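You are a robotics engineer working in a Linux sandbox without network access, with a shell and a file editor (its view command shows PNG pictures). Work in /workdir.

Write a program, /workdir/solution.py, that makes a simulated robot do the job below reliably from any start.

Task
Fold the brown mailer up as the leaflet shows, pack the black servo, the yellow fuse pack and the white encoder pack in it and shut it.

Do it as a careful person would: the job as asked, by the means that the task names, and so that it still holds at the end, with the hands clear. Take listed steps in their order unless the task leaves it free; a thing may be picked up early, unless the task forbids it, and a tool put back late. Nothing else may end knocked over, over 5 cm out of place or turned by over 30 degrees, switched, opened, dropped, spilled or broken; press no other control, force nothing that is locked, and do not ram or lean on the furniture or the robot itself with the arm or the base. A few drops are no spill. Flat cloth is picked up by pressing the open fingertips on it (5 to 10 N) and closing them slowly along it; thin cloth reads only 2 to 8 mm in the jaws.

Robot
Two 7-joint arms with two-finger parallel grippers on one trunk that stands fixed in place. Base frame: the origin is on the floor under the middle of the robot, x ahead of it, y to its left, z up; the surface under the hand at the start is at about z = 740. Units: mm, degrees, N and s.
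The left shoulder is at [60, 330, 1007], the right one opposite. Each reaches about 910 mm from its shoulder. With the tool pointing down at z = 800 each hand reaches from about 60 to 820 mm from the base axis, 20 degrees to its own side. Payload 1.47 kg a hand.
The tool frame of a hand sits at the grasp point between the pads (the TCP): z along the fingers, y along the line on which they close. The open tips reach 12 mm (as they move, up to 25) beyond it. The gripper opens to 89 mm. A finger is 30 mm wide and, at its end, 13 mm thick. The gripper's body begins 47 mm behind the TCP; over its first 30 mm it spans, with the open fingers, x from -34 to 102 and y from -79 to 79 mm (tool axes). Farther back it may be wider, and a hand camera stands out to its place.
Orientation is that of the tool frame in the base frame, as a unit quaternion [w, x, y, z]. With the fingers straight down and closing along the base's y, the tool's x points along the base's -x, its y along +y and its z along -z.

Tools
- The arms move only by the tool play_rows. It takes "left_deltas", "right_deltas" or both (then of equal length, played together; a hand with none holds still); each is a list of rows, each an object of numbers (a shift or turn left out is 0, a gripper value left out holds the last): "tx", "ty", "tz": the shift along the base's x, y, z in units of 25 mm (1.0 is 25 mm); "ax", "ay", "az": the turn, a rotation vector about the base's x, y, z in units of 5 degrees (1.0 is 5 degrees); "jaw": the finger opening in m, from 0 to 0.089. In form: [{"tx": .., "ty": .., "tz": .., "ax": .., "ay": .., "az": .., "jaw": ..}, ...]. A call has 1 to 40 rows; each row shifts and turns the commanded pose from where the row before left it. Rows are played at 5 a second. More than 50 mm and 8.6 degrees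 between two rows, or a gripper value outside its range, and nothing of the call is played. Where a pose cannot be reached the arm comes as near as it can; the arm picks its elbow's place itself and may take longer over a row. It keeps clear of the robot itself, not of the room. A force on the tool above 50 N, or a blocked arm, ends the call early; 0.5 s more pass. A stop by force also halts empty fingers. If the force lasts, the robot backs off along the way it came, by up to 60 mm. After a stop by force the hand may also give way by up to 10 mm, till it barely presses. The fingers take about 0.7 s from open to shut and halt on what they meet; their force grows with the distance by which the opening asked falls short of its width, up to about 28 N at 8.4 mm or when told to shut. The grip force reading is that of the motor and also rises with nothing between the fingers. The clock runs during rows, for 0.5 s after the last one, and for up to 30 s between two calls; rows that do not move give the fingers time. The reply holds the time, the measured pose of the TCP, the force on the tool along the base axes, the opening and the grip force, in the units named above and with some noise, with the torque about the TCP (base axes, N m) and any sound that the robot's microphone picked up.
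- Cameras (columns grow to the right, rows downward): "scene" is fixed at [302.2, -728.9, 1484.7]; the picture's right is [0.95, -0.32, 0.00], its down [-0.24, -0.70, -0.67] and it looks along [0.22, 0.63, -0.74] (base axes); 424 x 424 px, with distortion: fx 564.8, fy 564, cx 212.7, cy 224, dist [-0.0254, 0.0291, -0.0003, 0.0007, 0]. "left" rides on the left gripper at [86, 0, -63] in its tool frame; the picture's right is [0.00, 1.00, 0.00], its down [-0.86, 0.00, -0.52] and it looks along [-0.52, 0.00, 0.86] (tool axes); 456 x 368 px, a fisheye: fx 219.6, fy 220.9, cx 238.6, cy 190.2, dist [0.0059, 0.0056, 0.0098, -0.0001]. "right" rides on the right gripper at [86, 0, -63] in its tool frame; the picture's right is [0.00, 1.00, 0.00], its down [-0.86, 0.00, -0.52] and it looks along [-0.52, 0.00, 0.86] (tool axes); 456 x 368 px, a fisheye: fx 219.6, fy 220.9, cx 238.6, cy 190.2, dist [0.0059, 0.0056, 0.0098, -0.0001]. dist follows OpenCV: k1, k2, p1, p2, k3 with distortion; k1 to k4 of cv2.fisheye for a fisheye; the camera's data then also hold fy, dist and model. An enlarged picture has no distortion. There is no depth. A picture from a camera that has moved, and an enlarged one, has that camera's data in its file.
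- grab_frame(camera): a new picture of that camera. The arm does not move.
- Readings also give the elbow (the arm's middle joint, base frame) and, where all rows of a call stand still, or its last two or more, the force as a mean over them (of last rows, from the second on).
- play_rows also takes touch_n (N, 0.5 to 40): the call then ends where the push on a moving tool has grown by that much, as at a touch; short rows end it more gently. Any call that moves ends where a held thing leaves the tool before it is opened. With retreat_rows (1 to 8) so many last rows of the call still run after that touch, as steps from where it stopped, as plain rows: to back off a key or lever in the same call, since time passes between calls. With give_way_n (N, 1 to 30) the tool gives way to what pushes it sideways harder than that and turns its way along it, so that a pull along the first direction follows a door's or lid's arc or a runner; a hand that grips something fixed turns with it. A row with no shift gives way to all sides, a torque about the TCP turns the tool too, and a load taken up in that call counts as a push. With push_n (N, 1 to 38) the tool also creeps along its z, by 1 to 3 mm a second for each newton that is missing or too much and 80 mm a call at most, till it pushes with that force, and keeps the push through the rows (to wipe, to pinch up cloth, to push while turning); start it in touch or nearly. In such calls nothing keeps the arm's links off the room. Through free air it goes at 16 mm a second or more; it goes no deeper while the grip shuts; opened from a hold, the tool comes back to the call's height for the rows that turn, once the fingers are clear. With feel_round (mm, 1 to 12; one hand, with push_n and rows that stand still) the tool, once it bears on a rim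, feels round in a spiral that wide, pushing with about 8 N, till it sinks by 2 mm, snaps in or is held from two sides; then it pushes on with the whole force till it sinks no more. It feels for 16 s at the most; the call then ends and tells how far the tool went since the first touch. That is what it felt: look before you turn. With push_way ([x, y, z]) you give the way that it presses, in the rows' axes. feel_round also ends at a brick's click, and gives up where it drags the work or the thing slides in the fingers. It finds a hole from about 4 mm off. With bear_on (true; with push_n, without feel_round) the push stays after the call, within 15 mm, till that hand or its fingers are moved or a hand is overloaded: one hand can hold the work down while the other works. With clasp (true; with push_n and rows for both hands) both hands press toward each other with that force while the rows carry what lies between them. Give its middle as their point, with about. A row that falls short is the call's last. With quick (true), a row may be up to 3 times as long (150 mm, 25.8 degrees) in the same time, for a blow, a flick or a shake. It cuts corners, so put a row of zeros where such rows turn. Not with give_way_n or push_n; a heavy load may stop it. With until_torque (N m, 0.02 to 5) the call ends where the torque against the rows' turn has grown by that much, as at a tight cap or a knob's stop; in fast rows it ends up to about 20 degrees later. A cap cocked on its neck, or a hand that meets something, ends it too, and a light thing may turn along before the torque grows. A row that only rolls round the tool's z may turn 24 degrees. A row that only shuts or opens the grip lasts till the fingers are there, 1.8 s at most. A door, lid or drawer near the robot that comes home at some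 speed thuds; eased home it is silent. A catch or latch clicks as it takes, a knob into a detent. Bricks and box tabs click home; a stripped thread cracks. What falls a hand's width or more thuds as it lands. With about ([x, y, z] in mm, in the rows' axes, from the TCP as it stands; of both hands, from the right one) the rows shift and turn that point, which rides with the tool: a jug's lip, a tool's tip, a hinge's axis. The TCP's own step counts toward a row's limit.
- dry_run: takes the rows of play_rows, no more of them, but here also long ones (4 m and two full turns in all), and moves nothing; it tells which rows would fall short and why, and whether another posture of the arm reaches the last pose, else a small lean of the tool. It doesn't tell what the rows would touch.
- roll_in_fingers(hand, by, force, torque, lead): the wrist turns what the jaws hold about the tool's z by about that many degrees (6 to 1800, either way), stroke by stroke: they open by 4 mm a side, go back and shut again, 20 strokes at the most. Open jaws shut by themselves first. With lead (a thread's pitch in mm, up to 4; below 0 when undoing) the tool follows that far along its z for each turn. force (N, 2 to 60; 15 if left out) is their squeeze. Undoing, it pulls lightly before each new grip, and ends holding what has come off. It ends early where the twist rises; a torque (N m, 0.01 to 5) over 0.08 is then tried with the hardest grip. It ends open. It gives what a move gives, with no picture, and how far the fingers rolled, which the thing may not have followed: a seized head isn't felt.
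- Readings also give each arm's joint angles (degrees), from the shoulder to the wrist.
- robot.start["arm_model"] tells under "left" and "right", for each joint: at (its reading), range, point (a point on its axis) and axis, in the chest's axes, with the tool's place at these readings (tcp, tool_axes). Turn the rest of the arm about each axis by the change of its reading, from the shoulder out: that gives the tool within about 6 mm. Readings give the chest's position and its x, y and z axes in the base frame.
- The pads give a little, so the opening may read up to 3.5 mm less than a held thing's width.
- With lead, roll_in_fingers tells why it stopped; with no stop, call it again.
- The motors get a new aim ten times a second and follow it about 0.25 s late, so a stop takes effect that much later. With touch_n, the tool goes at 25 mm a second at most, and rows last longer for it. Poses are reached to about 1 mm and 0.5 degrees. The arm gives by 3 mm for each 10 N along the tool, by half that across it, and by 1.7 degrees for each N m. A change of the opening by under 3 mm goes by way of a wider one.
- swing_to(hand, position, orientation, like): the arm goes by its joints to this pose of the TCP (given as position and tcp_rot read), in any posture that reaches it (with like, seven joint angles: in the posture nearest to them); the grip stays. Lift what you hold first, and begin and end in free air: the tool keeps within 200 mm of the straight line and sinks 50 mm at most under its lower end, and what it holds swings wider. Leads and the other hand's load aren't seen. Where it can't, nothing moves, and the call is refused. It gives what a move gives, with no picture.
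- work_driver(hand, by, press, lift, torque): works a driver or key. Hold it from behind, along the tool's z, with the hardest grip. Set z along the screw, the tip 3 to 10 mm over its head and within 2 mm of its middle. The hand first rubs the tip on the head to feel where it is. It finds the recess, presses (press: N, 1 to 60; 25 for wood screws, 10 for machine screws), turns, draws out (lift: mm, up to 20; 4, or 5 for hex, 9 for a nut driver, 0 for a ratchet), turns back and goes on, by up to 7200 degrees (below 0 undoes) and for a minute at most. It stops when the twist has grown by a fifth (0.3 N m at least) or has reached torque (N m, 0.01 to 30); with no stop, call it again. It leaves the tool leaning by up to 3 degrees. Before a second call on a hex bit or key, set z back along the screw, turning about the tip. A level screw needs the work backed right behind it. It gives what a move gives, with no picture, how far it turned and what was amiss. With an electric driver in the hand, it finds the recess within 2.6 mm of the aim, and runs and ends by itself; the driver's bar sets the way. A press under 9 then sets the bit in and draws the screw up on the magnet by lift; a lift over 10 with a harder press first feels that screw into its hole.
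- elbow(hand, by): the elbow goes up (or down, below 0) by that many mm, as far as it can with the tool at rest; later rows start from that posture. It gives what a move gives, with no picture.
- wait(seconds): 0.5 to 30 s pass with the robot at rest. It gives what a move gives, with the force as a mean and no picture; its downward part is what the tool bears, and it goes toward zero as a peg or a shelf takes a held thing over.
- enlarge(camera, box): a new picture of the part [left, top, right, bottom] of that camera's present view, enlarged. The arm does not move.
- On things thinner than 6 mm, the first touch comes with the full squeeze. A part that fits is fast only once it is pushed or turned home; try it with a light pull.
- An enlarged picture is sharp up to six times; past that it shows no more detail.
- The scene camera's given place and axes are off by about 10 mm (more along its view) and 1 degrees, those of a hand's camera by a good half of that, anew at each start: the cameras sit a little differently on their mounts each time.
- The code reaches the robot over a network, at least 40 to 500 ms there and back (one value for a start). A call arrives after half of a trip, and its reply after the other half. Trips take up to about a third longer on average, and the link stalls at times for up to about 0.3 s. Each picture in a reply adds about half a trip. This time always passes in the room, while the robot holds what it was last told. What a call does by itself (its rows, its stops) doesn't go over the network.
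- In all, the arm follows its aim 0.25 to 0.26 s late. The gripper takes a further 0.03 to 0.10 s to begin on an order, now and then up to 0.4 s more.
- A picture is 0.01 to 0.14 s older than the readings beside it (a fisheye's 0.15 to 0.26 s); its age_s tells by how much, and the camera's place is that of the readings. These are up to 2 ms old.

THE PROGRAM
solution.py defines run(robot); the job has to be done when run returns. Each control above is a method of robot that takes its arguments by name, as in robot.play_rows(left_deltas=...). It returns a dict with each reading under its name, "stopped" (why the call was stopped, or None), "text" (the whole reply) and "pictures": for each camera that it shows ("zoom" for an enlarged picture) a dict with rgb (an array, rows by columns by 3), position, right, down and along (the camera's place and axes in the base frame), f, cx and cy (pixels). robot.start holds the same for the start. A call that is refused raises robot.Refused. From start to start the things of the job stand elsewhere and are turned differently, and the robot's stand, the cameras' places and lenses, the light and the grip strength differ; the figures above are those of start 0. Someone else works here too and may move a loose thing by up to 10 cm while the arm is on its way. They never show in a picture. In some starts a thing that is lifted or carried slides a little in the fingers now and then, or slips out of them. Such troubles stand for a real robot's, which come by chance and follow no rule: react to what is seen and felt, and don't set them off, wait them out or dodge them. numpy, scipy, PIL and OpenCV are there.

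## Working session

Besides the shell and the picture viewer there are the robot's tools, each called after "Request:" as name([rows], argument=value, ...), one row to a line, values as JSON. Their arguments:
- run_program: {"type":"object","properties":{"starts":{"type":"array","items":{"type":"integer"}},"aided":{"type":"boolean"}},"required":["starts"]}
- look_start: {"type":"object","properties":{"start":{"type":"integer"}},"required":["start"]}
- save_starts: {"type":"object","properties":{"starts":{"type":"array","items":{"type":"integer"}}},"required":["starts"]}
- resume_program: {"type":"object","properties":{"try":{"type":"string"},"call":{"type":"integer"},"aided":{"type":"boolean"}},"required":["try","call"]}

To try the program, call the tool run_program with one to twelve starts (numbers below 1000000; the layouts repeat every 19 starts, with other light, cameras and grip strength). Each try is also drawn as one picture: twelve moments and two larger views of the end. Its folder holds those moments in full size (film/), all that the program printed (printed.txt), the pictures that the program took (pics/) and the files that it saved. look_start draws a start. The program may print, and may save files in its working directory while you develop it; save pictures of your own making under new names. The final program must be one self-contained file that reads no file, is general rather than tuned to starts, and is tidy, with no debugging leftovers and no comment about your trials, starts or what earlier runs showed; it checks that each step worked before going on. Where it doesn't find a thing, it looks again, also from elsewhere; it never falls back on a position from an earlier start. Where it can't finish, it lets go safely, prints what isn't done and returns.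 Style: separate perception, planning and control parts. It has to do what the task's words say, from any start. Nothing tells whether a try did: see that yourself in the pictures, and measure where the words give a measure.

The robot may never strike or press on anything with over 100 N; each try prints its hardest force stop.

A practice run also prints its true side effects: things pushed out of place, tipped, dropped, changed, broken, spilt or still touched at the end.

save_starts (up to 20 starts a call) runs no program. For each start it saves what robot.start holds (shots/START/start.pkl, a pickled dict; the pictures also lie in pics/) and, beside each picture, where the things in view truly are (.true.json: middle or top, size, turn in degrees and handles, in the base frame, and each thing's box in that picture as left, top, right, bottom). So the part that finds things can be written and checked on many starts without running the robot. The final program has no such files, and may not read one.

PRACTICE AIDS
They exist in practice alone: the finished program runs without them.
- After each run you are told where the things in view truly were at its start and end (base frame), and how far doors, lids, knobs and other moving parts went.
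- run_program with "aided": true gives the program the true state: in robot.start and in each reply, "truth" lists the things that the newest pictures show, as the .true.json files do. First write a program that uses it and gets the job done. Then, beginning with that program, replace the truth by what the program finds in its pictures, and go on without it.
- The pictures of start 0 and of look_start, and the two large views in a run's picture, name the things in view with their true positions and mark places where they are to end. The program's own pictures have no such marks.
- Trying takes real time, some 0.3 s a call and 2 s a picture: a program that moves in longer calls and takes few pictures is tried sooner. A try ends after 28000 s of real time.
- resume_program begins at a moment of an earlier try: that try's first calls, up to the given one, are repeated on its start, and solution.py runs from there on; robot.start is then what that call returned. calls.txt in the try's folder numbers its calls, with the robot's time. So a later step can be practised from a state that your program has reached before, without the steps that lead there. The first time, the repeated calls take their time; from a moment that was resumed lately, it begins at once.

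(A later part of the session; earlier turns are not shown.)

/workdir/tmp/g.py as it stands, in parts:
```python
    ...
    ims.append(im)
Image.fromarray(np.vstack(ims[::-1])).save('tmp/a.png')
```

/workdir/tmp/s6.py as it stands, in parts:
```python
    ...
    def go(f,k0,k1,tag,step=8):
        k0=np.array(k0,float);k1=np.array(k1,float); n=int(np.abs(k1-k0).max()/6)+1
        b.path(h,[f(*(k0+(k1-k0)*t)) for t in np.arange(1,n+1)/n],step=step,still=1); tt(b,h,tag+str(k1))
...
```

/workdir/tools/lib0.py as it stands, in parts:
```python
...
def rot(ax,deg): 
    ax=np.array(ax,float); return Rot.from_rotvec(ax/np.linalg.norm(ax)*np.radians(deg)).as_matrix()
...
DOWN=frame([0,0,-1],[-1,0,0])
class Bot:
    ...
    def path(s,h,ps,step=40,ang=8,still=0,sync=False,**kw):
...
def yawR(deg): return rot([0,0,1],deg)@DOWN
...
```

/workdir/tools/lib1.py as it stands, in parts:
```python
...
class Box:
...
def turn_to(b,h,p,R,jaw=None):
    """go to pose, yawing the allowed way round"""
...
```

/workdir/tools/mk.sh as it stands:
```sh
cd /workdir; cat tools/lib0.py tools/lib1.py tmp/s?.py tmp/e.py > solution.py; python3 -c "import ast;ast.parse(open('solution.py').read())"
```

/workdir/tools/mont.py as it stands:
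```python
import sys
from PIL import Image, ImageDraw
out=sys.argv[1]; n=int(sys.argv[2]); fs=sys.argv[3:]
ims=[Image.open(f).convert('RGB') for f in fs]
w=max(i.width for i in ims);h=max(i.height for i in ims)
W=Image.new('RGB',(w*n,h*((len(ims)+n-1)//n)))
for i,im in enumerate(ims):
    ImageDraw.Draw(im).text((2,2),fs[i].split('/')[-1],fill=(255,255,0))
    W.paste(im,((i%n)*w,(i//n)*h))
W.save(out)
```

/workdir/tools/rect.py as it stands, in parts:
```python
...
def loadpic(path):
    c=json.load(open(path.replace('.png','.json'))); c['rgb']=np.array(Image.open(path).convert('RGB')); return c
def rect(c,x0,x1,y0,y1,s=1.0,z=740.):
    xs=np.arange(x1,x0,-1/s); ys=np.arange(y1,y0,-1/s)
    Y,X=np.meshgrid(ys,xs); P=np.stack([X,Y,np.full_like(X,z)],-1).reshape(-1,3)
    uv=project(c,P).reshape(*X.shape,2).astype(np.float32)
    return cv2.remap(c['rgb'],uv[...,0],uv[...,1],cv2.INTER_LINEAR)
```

```bash
cd /workdir; mkdir -p old; cp tmp/s?.py old/; cat tools/rect.py; ls shots; python3 - <<'E'
import json,pickle,numpy as np
for n in range(19):
    s=pickle.load(open(f'shots/{n}/start.pkl','rb'))
    T={}
    for c in ('scene','left','right'):
        t=json.load(open(f'shots/{n}/pics/000_{c}.true.json'))
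        for x in (t if isinstance(t,list) else t.get('things',t)): T[x['name']]=x
    f=lambda k:(' '.join('%.0f'%v for v in T[k]['centre'])+'/%.0f'%T[k]['yaw']) if k in T else '-'
    print(n,'M',f('brown mailer'),'| S',f('black servo'),'| F',f('yellow fuse pack'),'| E',f('white encoder pack'),'|',np.round(s['left_position']),np.round(s['right_position']),np.round(s['chest position']))
print(T['black servo'],T['yellow fuse pack'],T['white encoder pack']); print(s['pictures']['left'].keys())
E
```

```text
import sys; sys.path.insert(0,'/workdir/tools')
from lib0 import *
import cv2
from PIL import Image
def loadpic(path):
    c=json.load(open(path.replace('.png','.json'))); c['rgb']=np.array(Image.open(path).convert('RGB')); return c
def rect(c,x0,x1,y0,y1,s=1.0,z=740.):
    xs=np.arange(x1,x0,-1/s); ys=np.arange(y1,y0,-1/s)
    Y,X=np.meshgrid(ys,xs); P=np.stack([X,Y,np.full_like(X,z)],-1).reshape(-1,3)
    uv=project(c,P).reshape(*X.shape,2).astype(np.float32)
    return cv2.remap(c['rgb'],uv[...,0],uv[...,1],cv2.INTER_LINEAR)
0
1
10
11
12
13
14
15
16
17
18
2
3
4
5
6
7
8
9
0 M 356 -134 741/-90 | S 473 146 750/-175 | F 428 229 748/-87 | E 274 -335 749/87 | [441. 141. 993.] [ 474. -245.  975.] [  -0.   -0. 1007.]
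1 M 542 -58 741/-60 | S 568 365 750/-113 | F 611 239 748/115 | E 464 -270 749/-50 | [ 404.  225. 1064.] [ 437. -152. 1021.] [   0.    0. 1007.]
2 M 370 71 741/-95 | S 630 319 750/90 | F 548 302 748/38 | E 505 -306 749/-89 | [483. 394. 984.] [ 444. -128.  992.] [   0.    0. 1007.]
3 M 464 -23 741/-121 | S 431 192 750/79 | F 533 248 748/-68 | E 472 -480 749/12 | [447. 121. 990.] [ 406. -222. 1035.] [   0.    0. 1007.]
4 M 559 -42 741/-124 | S 548 271 750/51 | F 459 298 748/174 | E 555 -302 749/59 | [ 428.  175. 1057.] [ 438. -148. 1039.] [  -0.   -0. 1007.]
5 M 486 -107 741/-77 | S 406 130 750/-164 | F 581 128 748/176 | E 612 -467 749/2 | [ 380.   95. 1062.] [ 425. -256. 1017.] [  -0.    0. 1007.]
6 M 514 -12 741/-101 | S 710 186 750/-64 | F 465 246 748/150 | E 621 -316 749/-107 | [ 433.  164. 1029.] [ 421. -192. 1042.] [  -0.    0. 1007.]
7 M 554 -49 741/-102 | S 540 223 750/-98 | F 662 222 748/168 | E 507 -340 749/-96 | [ 455.  222. 1024.] [ 560. -299. 1012.] [   0.    0. 1007.]
8 M 518 -137 741/-65 | S 680 66 751/44 | F 745 184 748/179 | E 541 -477 749/97 | [ 397.  547. 1068.] [ 394. -243. 1070.] [   0.    0. 1007.]
9 M 539 -54 741/-90 | S 510 264 750/41 | F 620 228 748/67 | E 613 -462 749/-114 | [445. 126. 990.] [ 425. -184. 1024.] [  -0.   -0. 1007.]
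10 M 439 -20 741/-123 | S 621 246 750/-92 | F 558 401 748/-103 | E 457 -241 749/-17 | [ 412.  210. 1080.] [ 482. -185.  974.] [  -0.   -0. 1007.]
11 M 412 -31 741/-97 | S 370 215 750/97 | F 469 246 748/25 | E 479 -317 749/18 | [505. 205. 975.] [ 441. -142. 1056.] [  -0.    0. 1007.]
12 M 560 -87 741/-64 | S 602 128 750/-3 | F 512 193 748/55 | E 553 -337 749/104 | [ 448.  116. 1019.] [ 452. -293. 1039.] [  -0.    0. 1007.]
13 M 391 11 741/-100 | S 578 263 750/-94 | F 431 362 748/58 | E 469 -353 749/88 | [ 393.  245. 1055.] [ 452. -100. 1020.] [   0.   -0. 1007.]
14 M 421 -145 741/-71 | S 416 158 750/-179 | F 335 174 748/59 | E 438 -420 749/-81 | [ 456.   82. 1023.] [ 428. -331. 1051.] [  -0.    0. 1007.]
15 M 501 -184 741/-61 | S 593 147 750/-179 | F 769 83 748/81 | E 490 -406 749/-22 | [ 446.  122. 1015.] [ 441. -262. 1018.] [  -0.   -0. 1007.]
16 M 470 -2 741/-73 | S 423 255 750/-151 | F 505 242 748/174 | E 513 -372 749/179 | [ 414.  206. 1040.] [ 424. -185. 1044.] [  -0.    0. 1007.]
17 M 549 28 741/-75 | S 609 293 750/-54 | F 627 204 748/-6 | E 585 -264 749/-19 | [ 427.  178. 1039.] [ 429. -175. 1050.] [  -0.   -0. 1007.]
18 M 527 -149 741/-127 | S 447 171 750/180 | F 659 92 748/120 | E 472 -446 749/170 | [ 379.  100. 1081.] [ 478. -328. 1038.] [  -0.   -0. 1007.]
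{'name': 'black servo', 'centre': [447.0, 171.0, 750.0], 'size': [54.0, 40.0, 20.0], 'yaw': 180.0, 'tilt': 0, 'foot_top_z': [740.0, 760.0], 'box': [442, 119, 466, 149]} {'name': 'yellow fuse pack', 'centre': [659.0, 92.0, 748.0], 'size': [56.0, 36.0, 17.0], 'yaw': 120.0, 'tilt': 0, 'foot_top_z': [740.0, 757.0], 'box': [393, 200, 415, 223]} {'name': 'white encoder pack', 'centre': [472.0, -446.0, 749.0], 'size': [52.0, 42.0, 19.0], 'yaw': 170.0, 'tilt': 0, 'foot_top_z': [740.0, 759.0], 'box': [151, 106, 181, 143]}
dict_keys(['position', 'right', 'down', 'along', 'f', 'cx', 'cy', 'fy', 'dist', 'model', 'age_s', 'rgb'])
```

View /workdir/tmp/scenes0.png

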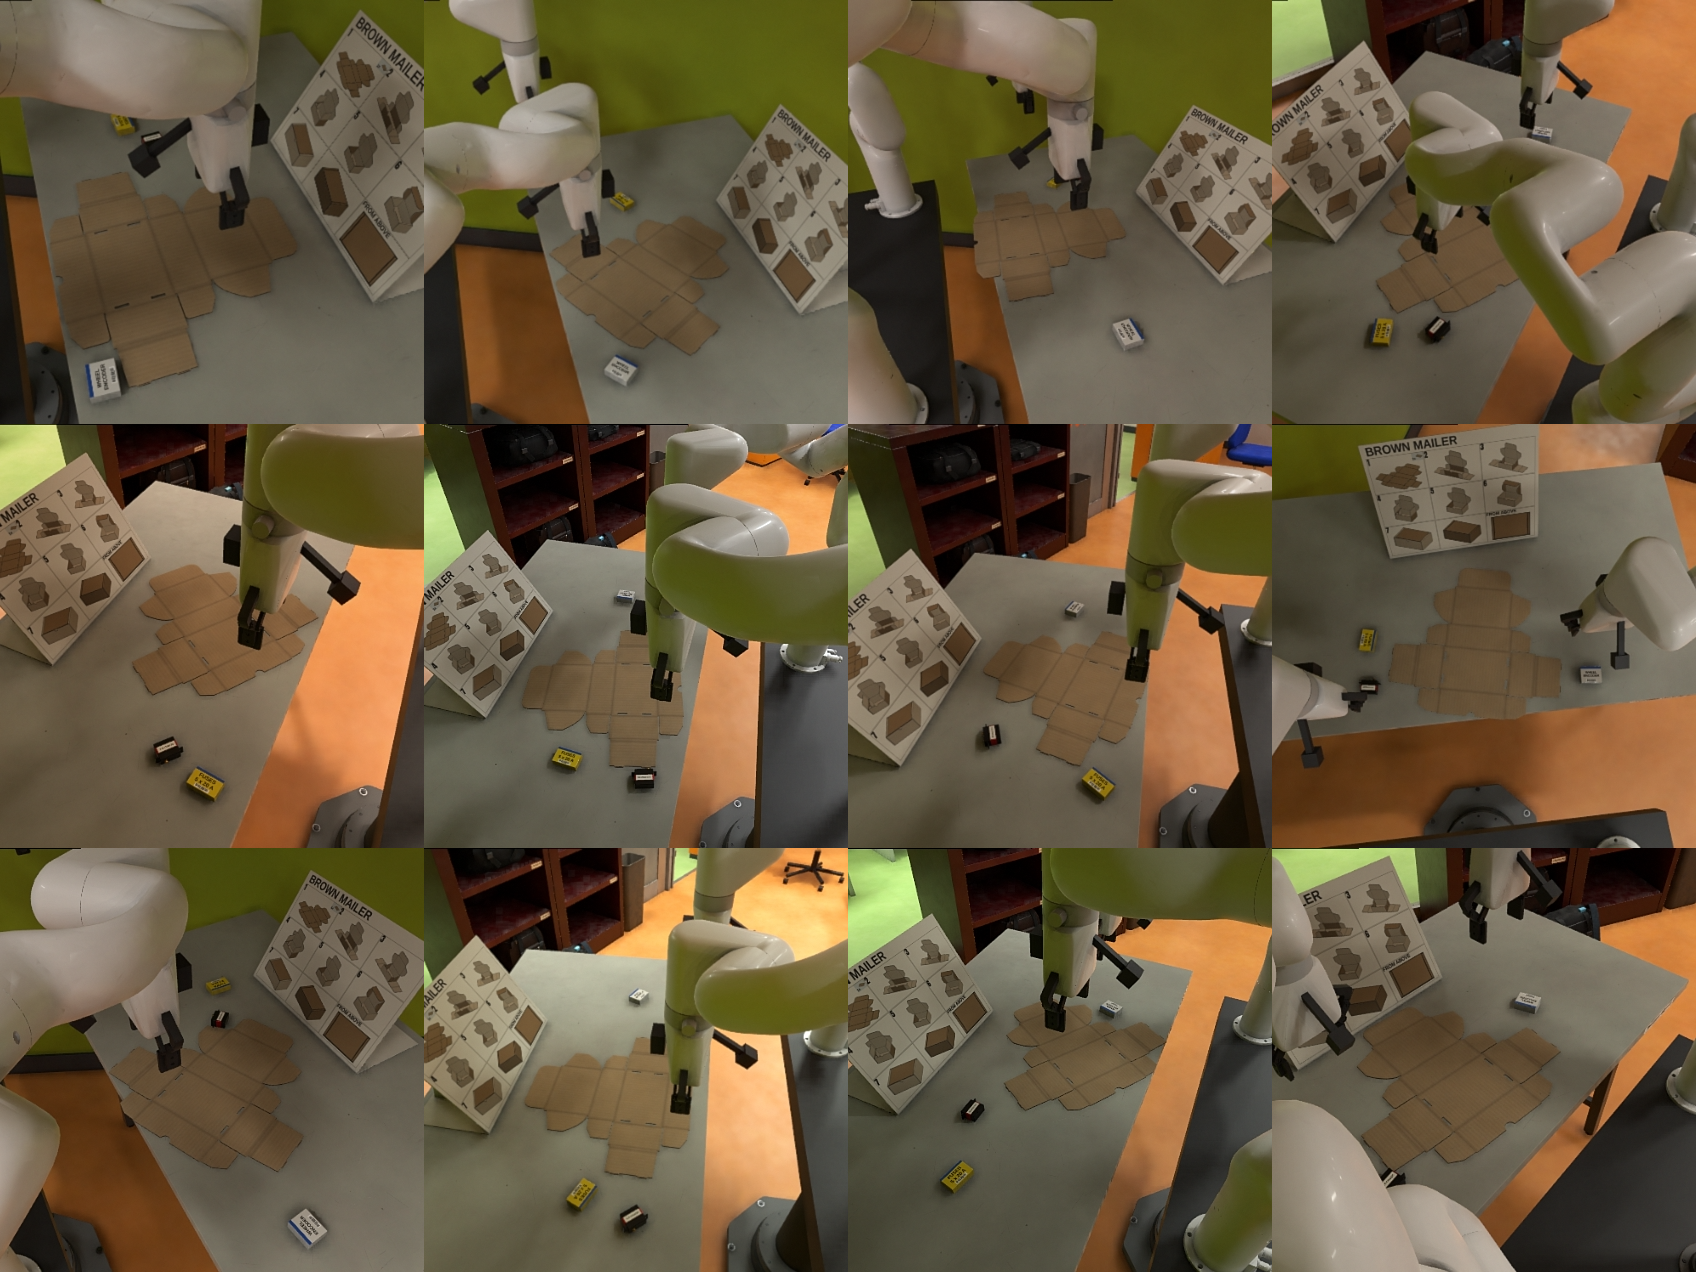

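```bash
cd /workdir; python3 - <<'E'
import sys; sys.path.insert(0,'tools')
from rect import *
ims=[]
for n in range(19):
    a=rect(loadpic(f'shots/{n}/pics/000_left.png'),150,1050,-600,600,0.3); b=rect(loadpic(f'shots/{n}/pics/000_right.png'),150,1050,-600,600,0.3)
    a[:,180:]=b[:,180:]; a=a.copy()
    for x in range(200,1050,100): cv2.line(a,(0,int((1050-x)*.3)),(12,int((1050-x)*.3)),(255,255,255)); cv2.putText(a,str(x//100),(14,int((1050-x)*.3)+4),0,0.35,(255,255,255))
    cv2.putText(a,str(n),(320,20),0,0.6,(255,255,0),2); ims.append(a)
ims.append(ims[0]*0)
Image.fromarray(np.vstack([np.hstack(ims[i:i+5]) for i in range(0,20,5)])).save('tmp/a.png')
E
```

```text
(no output)
```

View /workdir/tmp/a.png

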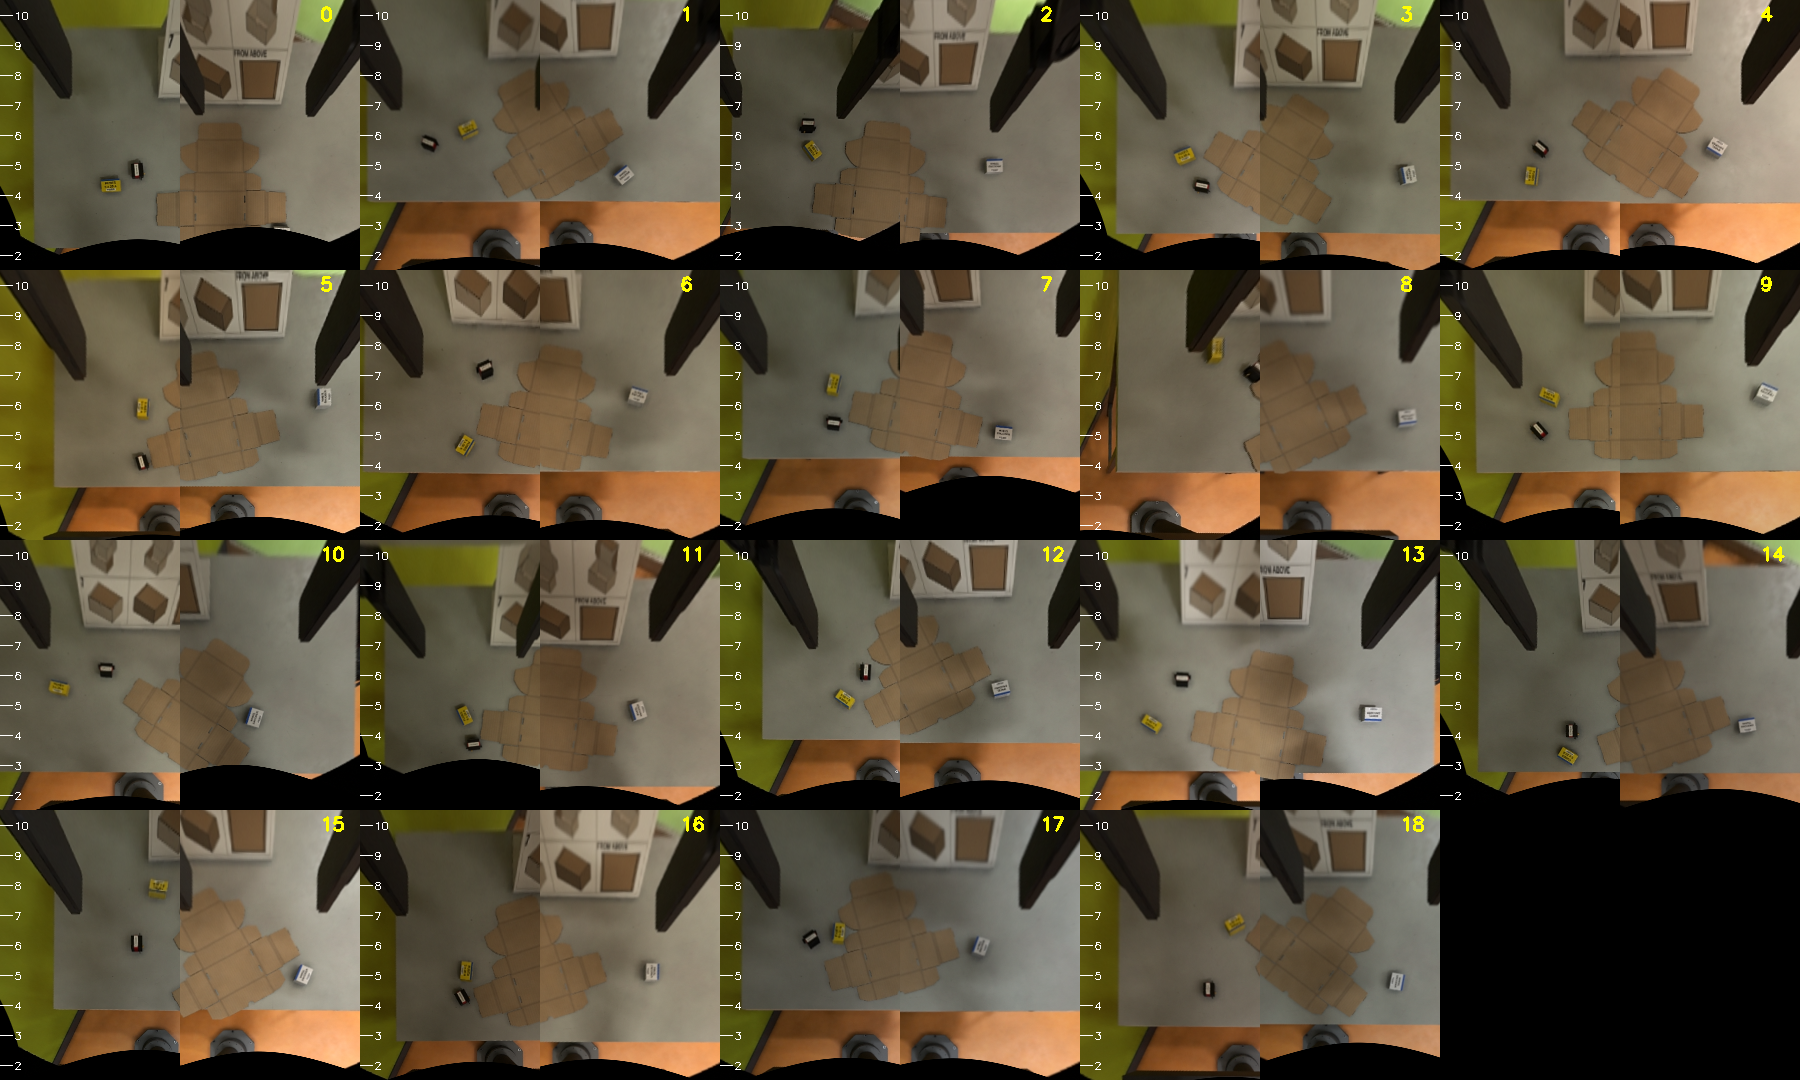

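```bash
cd /workdir; cat > tmp/e.py <<'E'
def run(robot):
    b=Bot(robot); B=Box(b); c=B.o
    def snap(h): robot.grab_frame(camera=h)
    for h,s in (('left',1),('right',-1)):
        b.go(h,[330,260*s,980],DOWN,89)
    for h,s in (('left',1),('right',-1)):
        snap(h)
        for p,R in (([c[0]+120,c[1]+20*s,930],DOWN),([c[0]+60,c[1]+120*s,900],yawR(90*s)),([c[0]-40,c[1],900],yawR(180*s)),([c[0]+20,c[1]-100*s,930],yawR(90*s))):
            if p[2]==930 and p[0]<c[0]+50: R=rot(X,-30*s)@R
            turn_to(b,h,np.array(p),R); b.r=robot.wait(seconds=0.5); snap(h)
        turn_to(b,h,np.array([260,200*s,900.]),DOWN); b.r=robot.wait(seconds=0.5); snap(h)
        b.go(h,[330,330*s,980],DOWN)
    robot.grab_frame(camera='scene')
E
sh tools/mk.sh
```

```text
(no output)
```

Request:
run_program(starts=[0,13,1], aided=true)

```text
start 0: the program ran to its end; ended at 54 s after 37 calls; force stops 1, the hardest at 50 N; side effects: none; picture: runs/046_start0/film.png
truly, at the start (base frame, mm): brown mailer middle [356.0, -134.0, 741.0], turned -90.0 degrees; black servo middle [473.0, 146.0, 750.0], turned -175.0 degrees; brown mailer inside top [360.0, -134.0, 743.0], turned -90.0 degrees; yellow fuse pack middle [428.0, 229.0, 748.0], turned -87.0 degrees; white encoder pack middle [274.0, -335.0, 749.0], turned 87.0 degrees; brown mailer right back ear middle [444.0, -243.0, 741.0], turned to 0.0 degrees (shut 90.0, open 0.0); brown mailer right lid wing middle [532.0, -233.0, 741.0], turned to 0.0 degrees (shut 90.0, open 0.0); brown mailer back wall middle [444.0, -133.0, 741.0], turned to -0.0 degrees (shut 90.0, open 0.0); brown mailer right outer wall middle [357.0, -254.0, 741.0], turned to -0.0 degrees (shut 90.0, open 0.0); brown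 mailer right wall top middle [357.0, -289.0, 741.0], turned to 0.0 degrees (shut 90.0, open 0.0); brown mailer lid middle [530.0, -132.0, 741.0], turned to -0.0 degrees (shut 90.0, open 0.0); brown mailer right inner wall middle [358.0, -323.0, 741.0], turned to 0.0 degrees (shut 90.0, open 0.0); brown mailer left inner wall middle [354.0, 55.0, 741.0], turned to 0.0 degrees (shut 90.0, open 0.0); brown mailer left wall top middle [355.0, 21.0, 741.0], turned to 0.0 degrees (shut 90.0, open 0.0); brown mailer tuck flap middle [613.0, -132.0, 741.0], turned to -0.0 degrees (shut 90.0, open 0.0); brown mailer left back ear middle [442.0, -23.0, 741.0], turned to 0.0 degrees (shut 90.0, open 0.0)
truly, at the end (base frame, mm): brown mailer middle [356.0, -134.0, 741.0], turned -90.0 degrees; black servo middle [473.0, 146.0, 750.0], turned -175.0 degrees; brown mailer inside top [360.0, -134.0, 743.0], turned -90.0 degrees; yellow fuse pack middle [428.0, 229.0, 748.0], turned -87.0 degrees; white encoder pack middle [274.0, -335.0, 749.0], turned 87.0 degrees; brown mailer right inner wall middle [358.0, -323.0, 741.0], turned to 0.0 degrees (shut 90.0, open 0.0); brown mailer right wall top middle [357.0, -289.0, 741.0], turned to 0.0 degrees (shut 90.0, open 0.0); brown mailer right outer wall middle [357.0, -254.0, 741.0], turned to -0.0 degrees (shut 90.0, open 0.0); brown mailer right front ear middle [270.0, -244.0, 741.0], turned to -0.0 degrees (shut 90.0, open 0.0); brown mailer right back ear middle [444.0, -243.0, 741.0], turned to 0.0 degrees (shut 90.0, open 0.0); brown mailer front wall middle [268.0, -134.0, 741.0], turned to 0.0 degrees (shut 90.0, open 0.0); brown mailer back wall middle [444.0, -133.0, 741.0], turned to -0.0 degrees (shut 90.0, open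 0.0); brown mailer right lid wing middle [532.0, -233.0, 741.0], turned to 0.0 degrees (shut 90.0, open 0.0); brown mailer left inner wall middle [354.0, 55.0, 741.0], turned to 0.0 degrees (shut 90.0, open 0.0); brown mailer lid middle [530.0, -132.0, 741.0], turned to -0.0 degrees (shut 90.0, open 0.0); brown mailer left front ear middle [268.0, -24.0, 741.0], turned to -0.0 degrees (shut 90.0, open 0.0)
truly, parts that move: brown mailer right back ear turns from 90 (shut) to 0 (open) degrees: 0 at the start, 0 to 0 on the way, 0 at the end; brown mailer right lid wing turns from 90 (shut) to 0 (open) degrees: 0 at the start, 0 to 0 on the way, 0 at the end; brown mailer back wall turns from 90 (shut) to 0 (open) degrees: -0 at the start, -0 to -0 on the way, -0 at the end; brown mailer right outer wall turns from 90 (shut) to 0 (open) degrees: -0 at the start, -0 to -0 on the way, -0 at the end; brown mailer right wall top turns from 90 (shut) to 0 (open) degrees: 0 at the start, 0 to 0 on the way, 0 at the end; brown mailer lid turns from 90 (shut) to 0 (open) degrees: -0 at the start, -0 to -0 on the way, -0 at the end; brown mailer right inner wall turns from 90 (shut) to 0 (open) degrees: 0 at the start, 0 to 0 on the way, 0 at the end; brown mailer left inner wall turns from 90 (shut) to 0 (open) degrees: 0 at the start, 0 to 0 on the way, 0 at the end
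!! left off 15 []
!! left off 0 ['stopped in row 3 (left hand): the force on the tool passed its limit at 50 N (the readings are from after the stop); the commanded pose is now the measured one']

start 13: the program ran to its end; ended at 55 s after 37 calls; force stops 0; side effects: none; picture: runs/046_start13/film.png
truly, at the start (base frame, mm): brown mailer middle [391.0, 11.0, 741.0], turned -100.0 degrees; black servo middle [578.0, 263.0, 750.0], turned -94.0 degrees; brown mailer inside top [395.0, 10.0, 743.0], turned -100.0 degrees; yellow fuse pack middle [431.0, 362.0, 748.0], turned 58.0 degrees; white encoder pack middle [469.0, -353.0, 749.0], turned 88.0 degrees; brown mailer right back ear middle [457.0, -113.0, 741.0], turned to 0.0 degrees (shut 90.0, open 0.0); brown mailer right outer wall middle [370.0, -107.0, 741.0], turned to -0.0 degrees (shut 90.0, open 0.0); brown mailer right lid wing middle [545.0, -119.0, 741.0], turned to 0.0 degrees (shut 90.0, open 0.0); brown mailer right wall top middle [363.0, -141.0, 741.0], turned to 0.0 degrees (shut 90.0, open 0.0); brown mailer back wall middle [478.0, -5.0, 741.0], turned to -0.0 degrees (shut 90.0, open 0.0); brown mailer right inner wall middle [357.0, -175.0, 741.0], turned to 0.0 degrees (shut 90.0, open 0.0); brown mailer lid middle [563.0, -20.0, 741.0], turned to -0.0 degrees (shut 90.0, open 0.0); brown mailer left inner wall middle [425.0, 197.0, 741.0], turned to 0.0 degrees (shut 90.0, open 0.0); brown mailer right front ear middle [286.0, -82.0, 741.0], turned to -0.0 degrees (shut 90.0, open 0.0); brown mailer left wall top middle [419.0, 163.0, 741.0], turned to 0.0 degrees (shut 90.0, open 0.0); brown mailer left outer wall middle [412.0, 129.0, 741.0], turned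 to -0.0 degrees (shut 90.0, open 0.0)
truly, at the end (base frame, mm): brown mailer middle [391.0, 11.0, 741.0], turned -100.0 degrees; black servo middle [578.0, 263.0, 750.0], turned -94.0 degrees; brown mailer inside top [395.0, 10.0, 743.0], turned -100.0 degrees; yellow fuse pack middle [431.0, 362.0, 748.0], turned 58.0 degrees; white encoder pack middle [469.0, -353.0, 749.0], turned 88.0 degrees; brown mailer right inner wall middle [357.0, -175.0, 741.0], turned to 0.0 degrees (shut 90.0, open 0.0); brown mailer left inner wall middle [425.0, 197.0, 741.0], turned to 0.0 degrees (shut 90.0, open 0.0); brown mailer left wall top middle [419.0, 163.0, 741.0], turned to 0.0 degrees (shut 90.0, open 0.0); brown mailer right wall top middle [363.0, -141.0, 741.0], turned to 0.0 degrees (shut 90.0, open 0.0); brown mailer left front ear middle [325.0, 135.0, 741.0], turned to -0.0 degrees (shut 90.0, open 0.0); brown mailer left outer wall middle [412.0, 129.0, 741.0], turned to -0.0 degrees (shut 90.0, open 0.0); brown mailer right outer wall middle [370.0, -107.0, 741.0], turned to -0.0 degrees (shut 90.0, open 0.0); brown mailer right back ear middle [457.0, -113.0, 741.0], turned to 0.0 degrees (shut 90.0, open 0.0); brown mailer right front ear middle [286.0, -82.0, 741.0], turned to -0.0 degrees (shut 90.0, open 0.0); brown mailer left back ear middle [496.0, 104.0, 741.0], turned to 0.0 degrees (shut 90.0, open 0.0); brown mailer right lid wing middle [545.0, -119.0, 741.0], turned to 0.0 degrees (shut 90.0, open 0.0)
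truly, parts that move: brown mailer right back ear turns from 90 (shut) to 0 (open) degrees: 0 at the start, 0 to 0 on the way, 0 at the end; brown mailer right outer wall turns from 90 (shut) to 0 (open) degrees: -0 at the start, -0 to -0 on the way, -0 at the end; brown mailer right lid wing turns from 90 (shut) to 0 (open) degrees: 0 at the start, 0 to 0 on the way, 0 at the end; brown mailer right wall top turns from 90 (shut) to 0 (open) degrees: 0 at the start, 0 to 0 on the way, 0 at the end; brown mailer back wall turns from 90 (shut) to 0 (open) degrees: -0 at the start, -0 to -0 on the way, -0 at the end; brown mailer right inner wall turns from 90 (shut) to 0 (open) degrees: 0 at the start, 0 to 0 on the way, 0 at the end; brown mailer lid turns from 90 (shut) to 0 (open) degrees: -0 at the start, -0 to -0 on the way, -0 at the end; brown mailer left inner wall turns from 90 (shut) to 0 (open) degrees: 0 at the start, 0 to 0 on the way, 0 at the end

start 1: the program ran to its end; ended at 51 s after 37 calls; force stops 0; side effects: none; picture: runs/046_start1/film.png
truly, at the start (base frame, mm): brown mailer middle [542.0, -58.0, 741.0], turned -60.0 degrees; black servo middle [568.0, 365.0, 750.0], turned -113.0 degrees; brown mailer inside top [546.0, -56.0, 743.0], turned -60.0 degrees; yellow fuse pack middle [611.0, 239.0, 748.0], turned 115.0 degrees; white encoder pack middle [464.0, -270.0, 749.0], turned -50.0 degrees; brown mailer front wall middle [467.0, -102.0, 741.0], turned to 0.0 degrees (shut 90.0, open 0.0); brown mailer right front ear middle [522.0, -196.0, 741.0], turned to -0.0 degrees (shut 90.0, open 0.0); brown mailer left front ear middle [412.0, -6.0, 741.0], turned to -0.0 degrees (shut 90.0, open 0.0); brown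 mailer right outer wall middle [602.0, -162.0, 741.0], turned to -0.0 degrees (shut 90.0, open 0.0); brown mailer right wall top middle [620.0, -192.0, 741.0], turned to 0.0 degrees (shut 90.0, open 0.0); brown mailer left outer wall middle [483.0, 46.0, 741.0], turned to -0.0 degrees (shut 90.0, open 0.0); brown mailer left inner wall middle [448.0, 106.0, 741.0], turned to 0.0 degrees (shut 90.0, open 0.0); brown mailer right inner wall middle [637.0, -222.0, 741.0], turned to 0.0 degrees (shut 90.0, open 0.0); brown mailer left wall top middle [465.0, 76.0, 741.0], turned to 0.0 degrees (shut 90.0, open 0.0); brown mailer back wall middle [619.0, -14.0, 741.0], turned to -0.0 degrees (shut 90.0, open 0.0); brown mailer right back ear middle [673.0, -110.0, 741.0], turned to 0.0 degrees (shut 90.0, open 0.0)
truly, at the end (base frame, mm): brown mailer middle [542.0, -58.0, 741.0], turned -60.0 degrees; black servo middle [568.0, 365.0, 750.0], turned -113.0 degrees; brown mailer inside top [546.0, -56.0, 743.0], turned -60.0 degrees; yellow fuse pack middle [611.0, 239.0, 748.0], turned 115.0 degrees; white encoder pack middle [464.0, -270.0, 749.0], turned -50.0 degrees; brown mailer front wall middle [467.0, -102.0, 741.0], turned to 0.0 degrees (shut 90.0, open 0.0); brown mailer right front ear middle [522.0, -196.0, 741.0], turned to -0.0 degrees (shut 90.0, open 0.0); brown mailer left front ear middle [412.0, -6.0, 741.0], turned to -0.0 degrees (shut 90.0, open 0.0); brown mailer left inner wall middle [448.0, 106.0, 741.0], turned to 0.0 degrees (shut 90.0, open 0.0); brown mailer left wall top middle [465.0, 76.0, 741.0], turned to 0.0 degrees (shut 90.0, open 0.0); brown mailer right outer wall middle [602.0, -162.0, 741.0], turned to -0.0 degrees (shut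 90.0, open 0.0); brown mailer right wall top middle [620.0, -192.0, 741.0], turned to 0.0 degrees (shut 90.0, open 0.0); brown mailer left outer wall middle [483.0, 46.0, 741.0], turned to -0.0 degrees (shut 90.0, open 0.0); brown mailer right inner wall middle [637.0, -222.0, 741.0], turned to 0.0 degrees (shut 90.0, open 0.0); brown mailer left back ear middle [563.0, 81.0, 741.0], turned to 0.0 degrees (shut 90.0, open 0.0); brown mailer back wall middle [619.0, -14.0, 741.0], turned to -0.0 degrees (shut 90.0, open 0.0)
truly, parts that move: brown mailer front wall turns from 90 (shut) to 0 (open) degrees: 0 at the start, 0 to 0 on the way, 0 at the end; brown mailer right front ear turns from 90 (shut) to 0 (open) degrees: -0 at the start, -0 to -0 on the way, -0 at the end; brown mailer left front ear turns from 90 (shut) to 0 (open) degrees: -0 at the start, -0 to -0 on the way, -0 at the end; brown mailer right outer wall turns from 90 (shut) to 0 (open) degrees: -0 at the start, -0 to -0 on the way, -0 at the end; brown mailer right wall top turns from 90 (shut) to 0 (open) degrees: 0 at the start, 0 to 0 on the way, 0 at the end; brown mailer left outer wall turns from 90 (shut) to 0 (open) degrees: -0 at the start, -0 to -0 on the way, -0 at the end; brown mailer left inner wall turns from 90 (shut) to 0 (open) degrees: 0 at the start, 0 to 0 on the way, 0 at the end; brown mailer right inner wall turns from 90 (shut) to 0 (open) degrees: 0 at the start, 0 to 0 on the way, 0 at the end
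!! right off 114 ['right hand out of reach, approached as far as the arm can: row 2 (row 2: joint 1, 7 at its end (1 is at the shoulder); short by 12.0 mm and 1.0 degrees)']
```

```bash
cd /workdir; python3 tools/mont.py tmp/a.png 4 $(ls runs/046_start0/pics/*.png | tail -13 | head -12)
```

```text
(no output)
```

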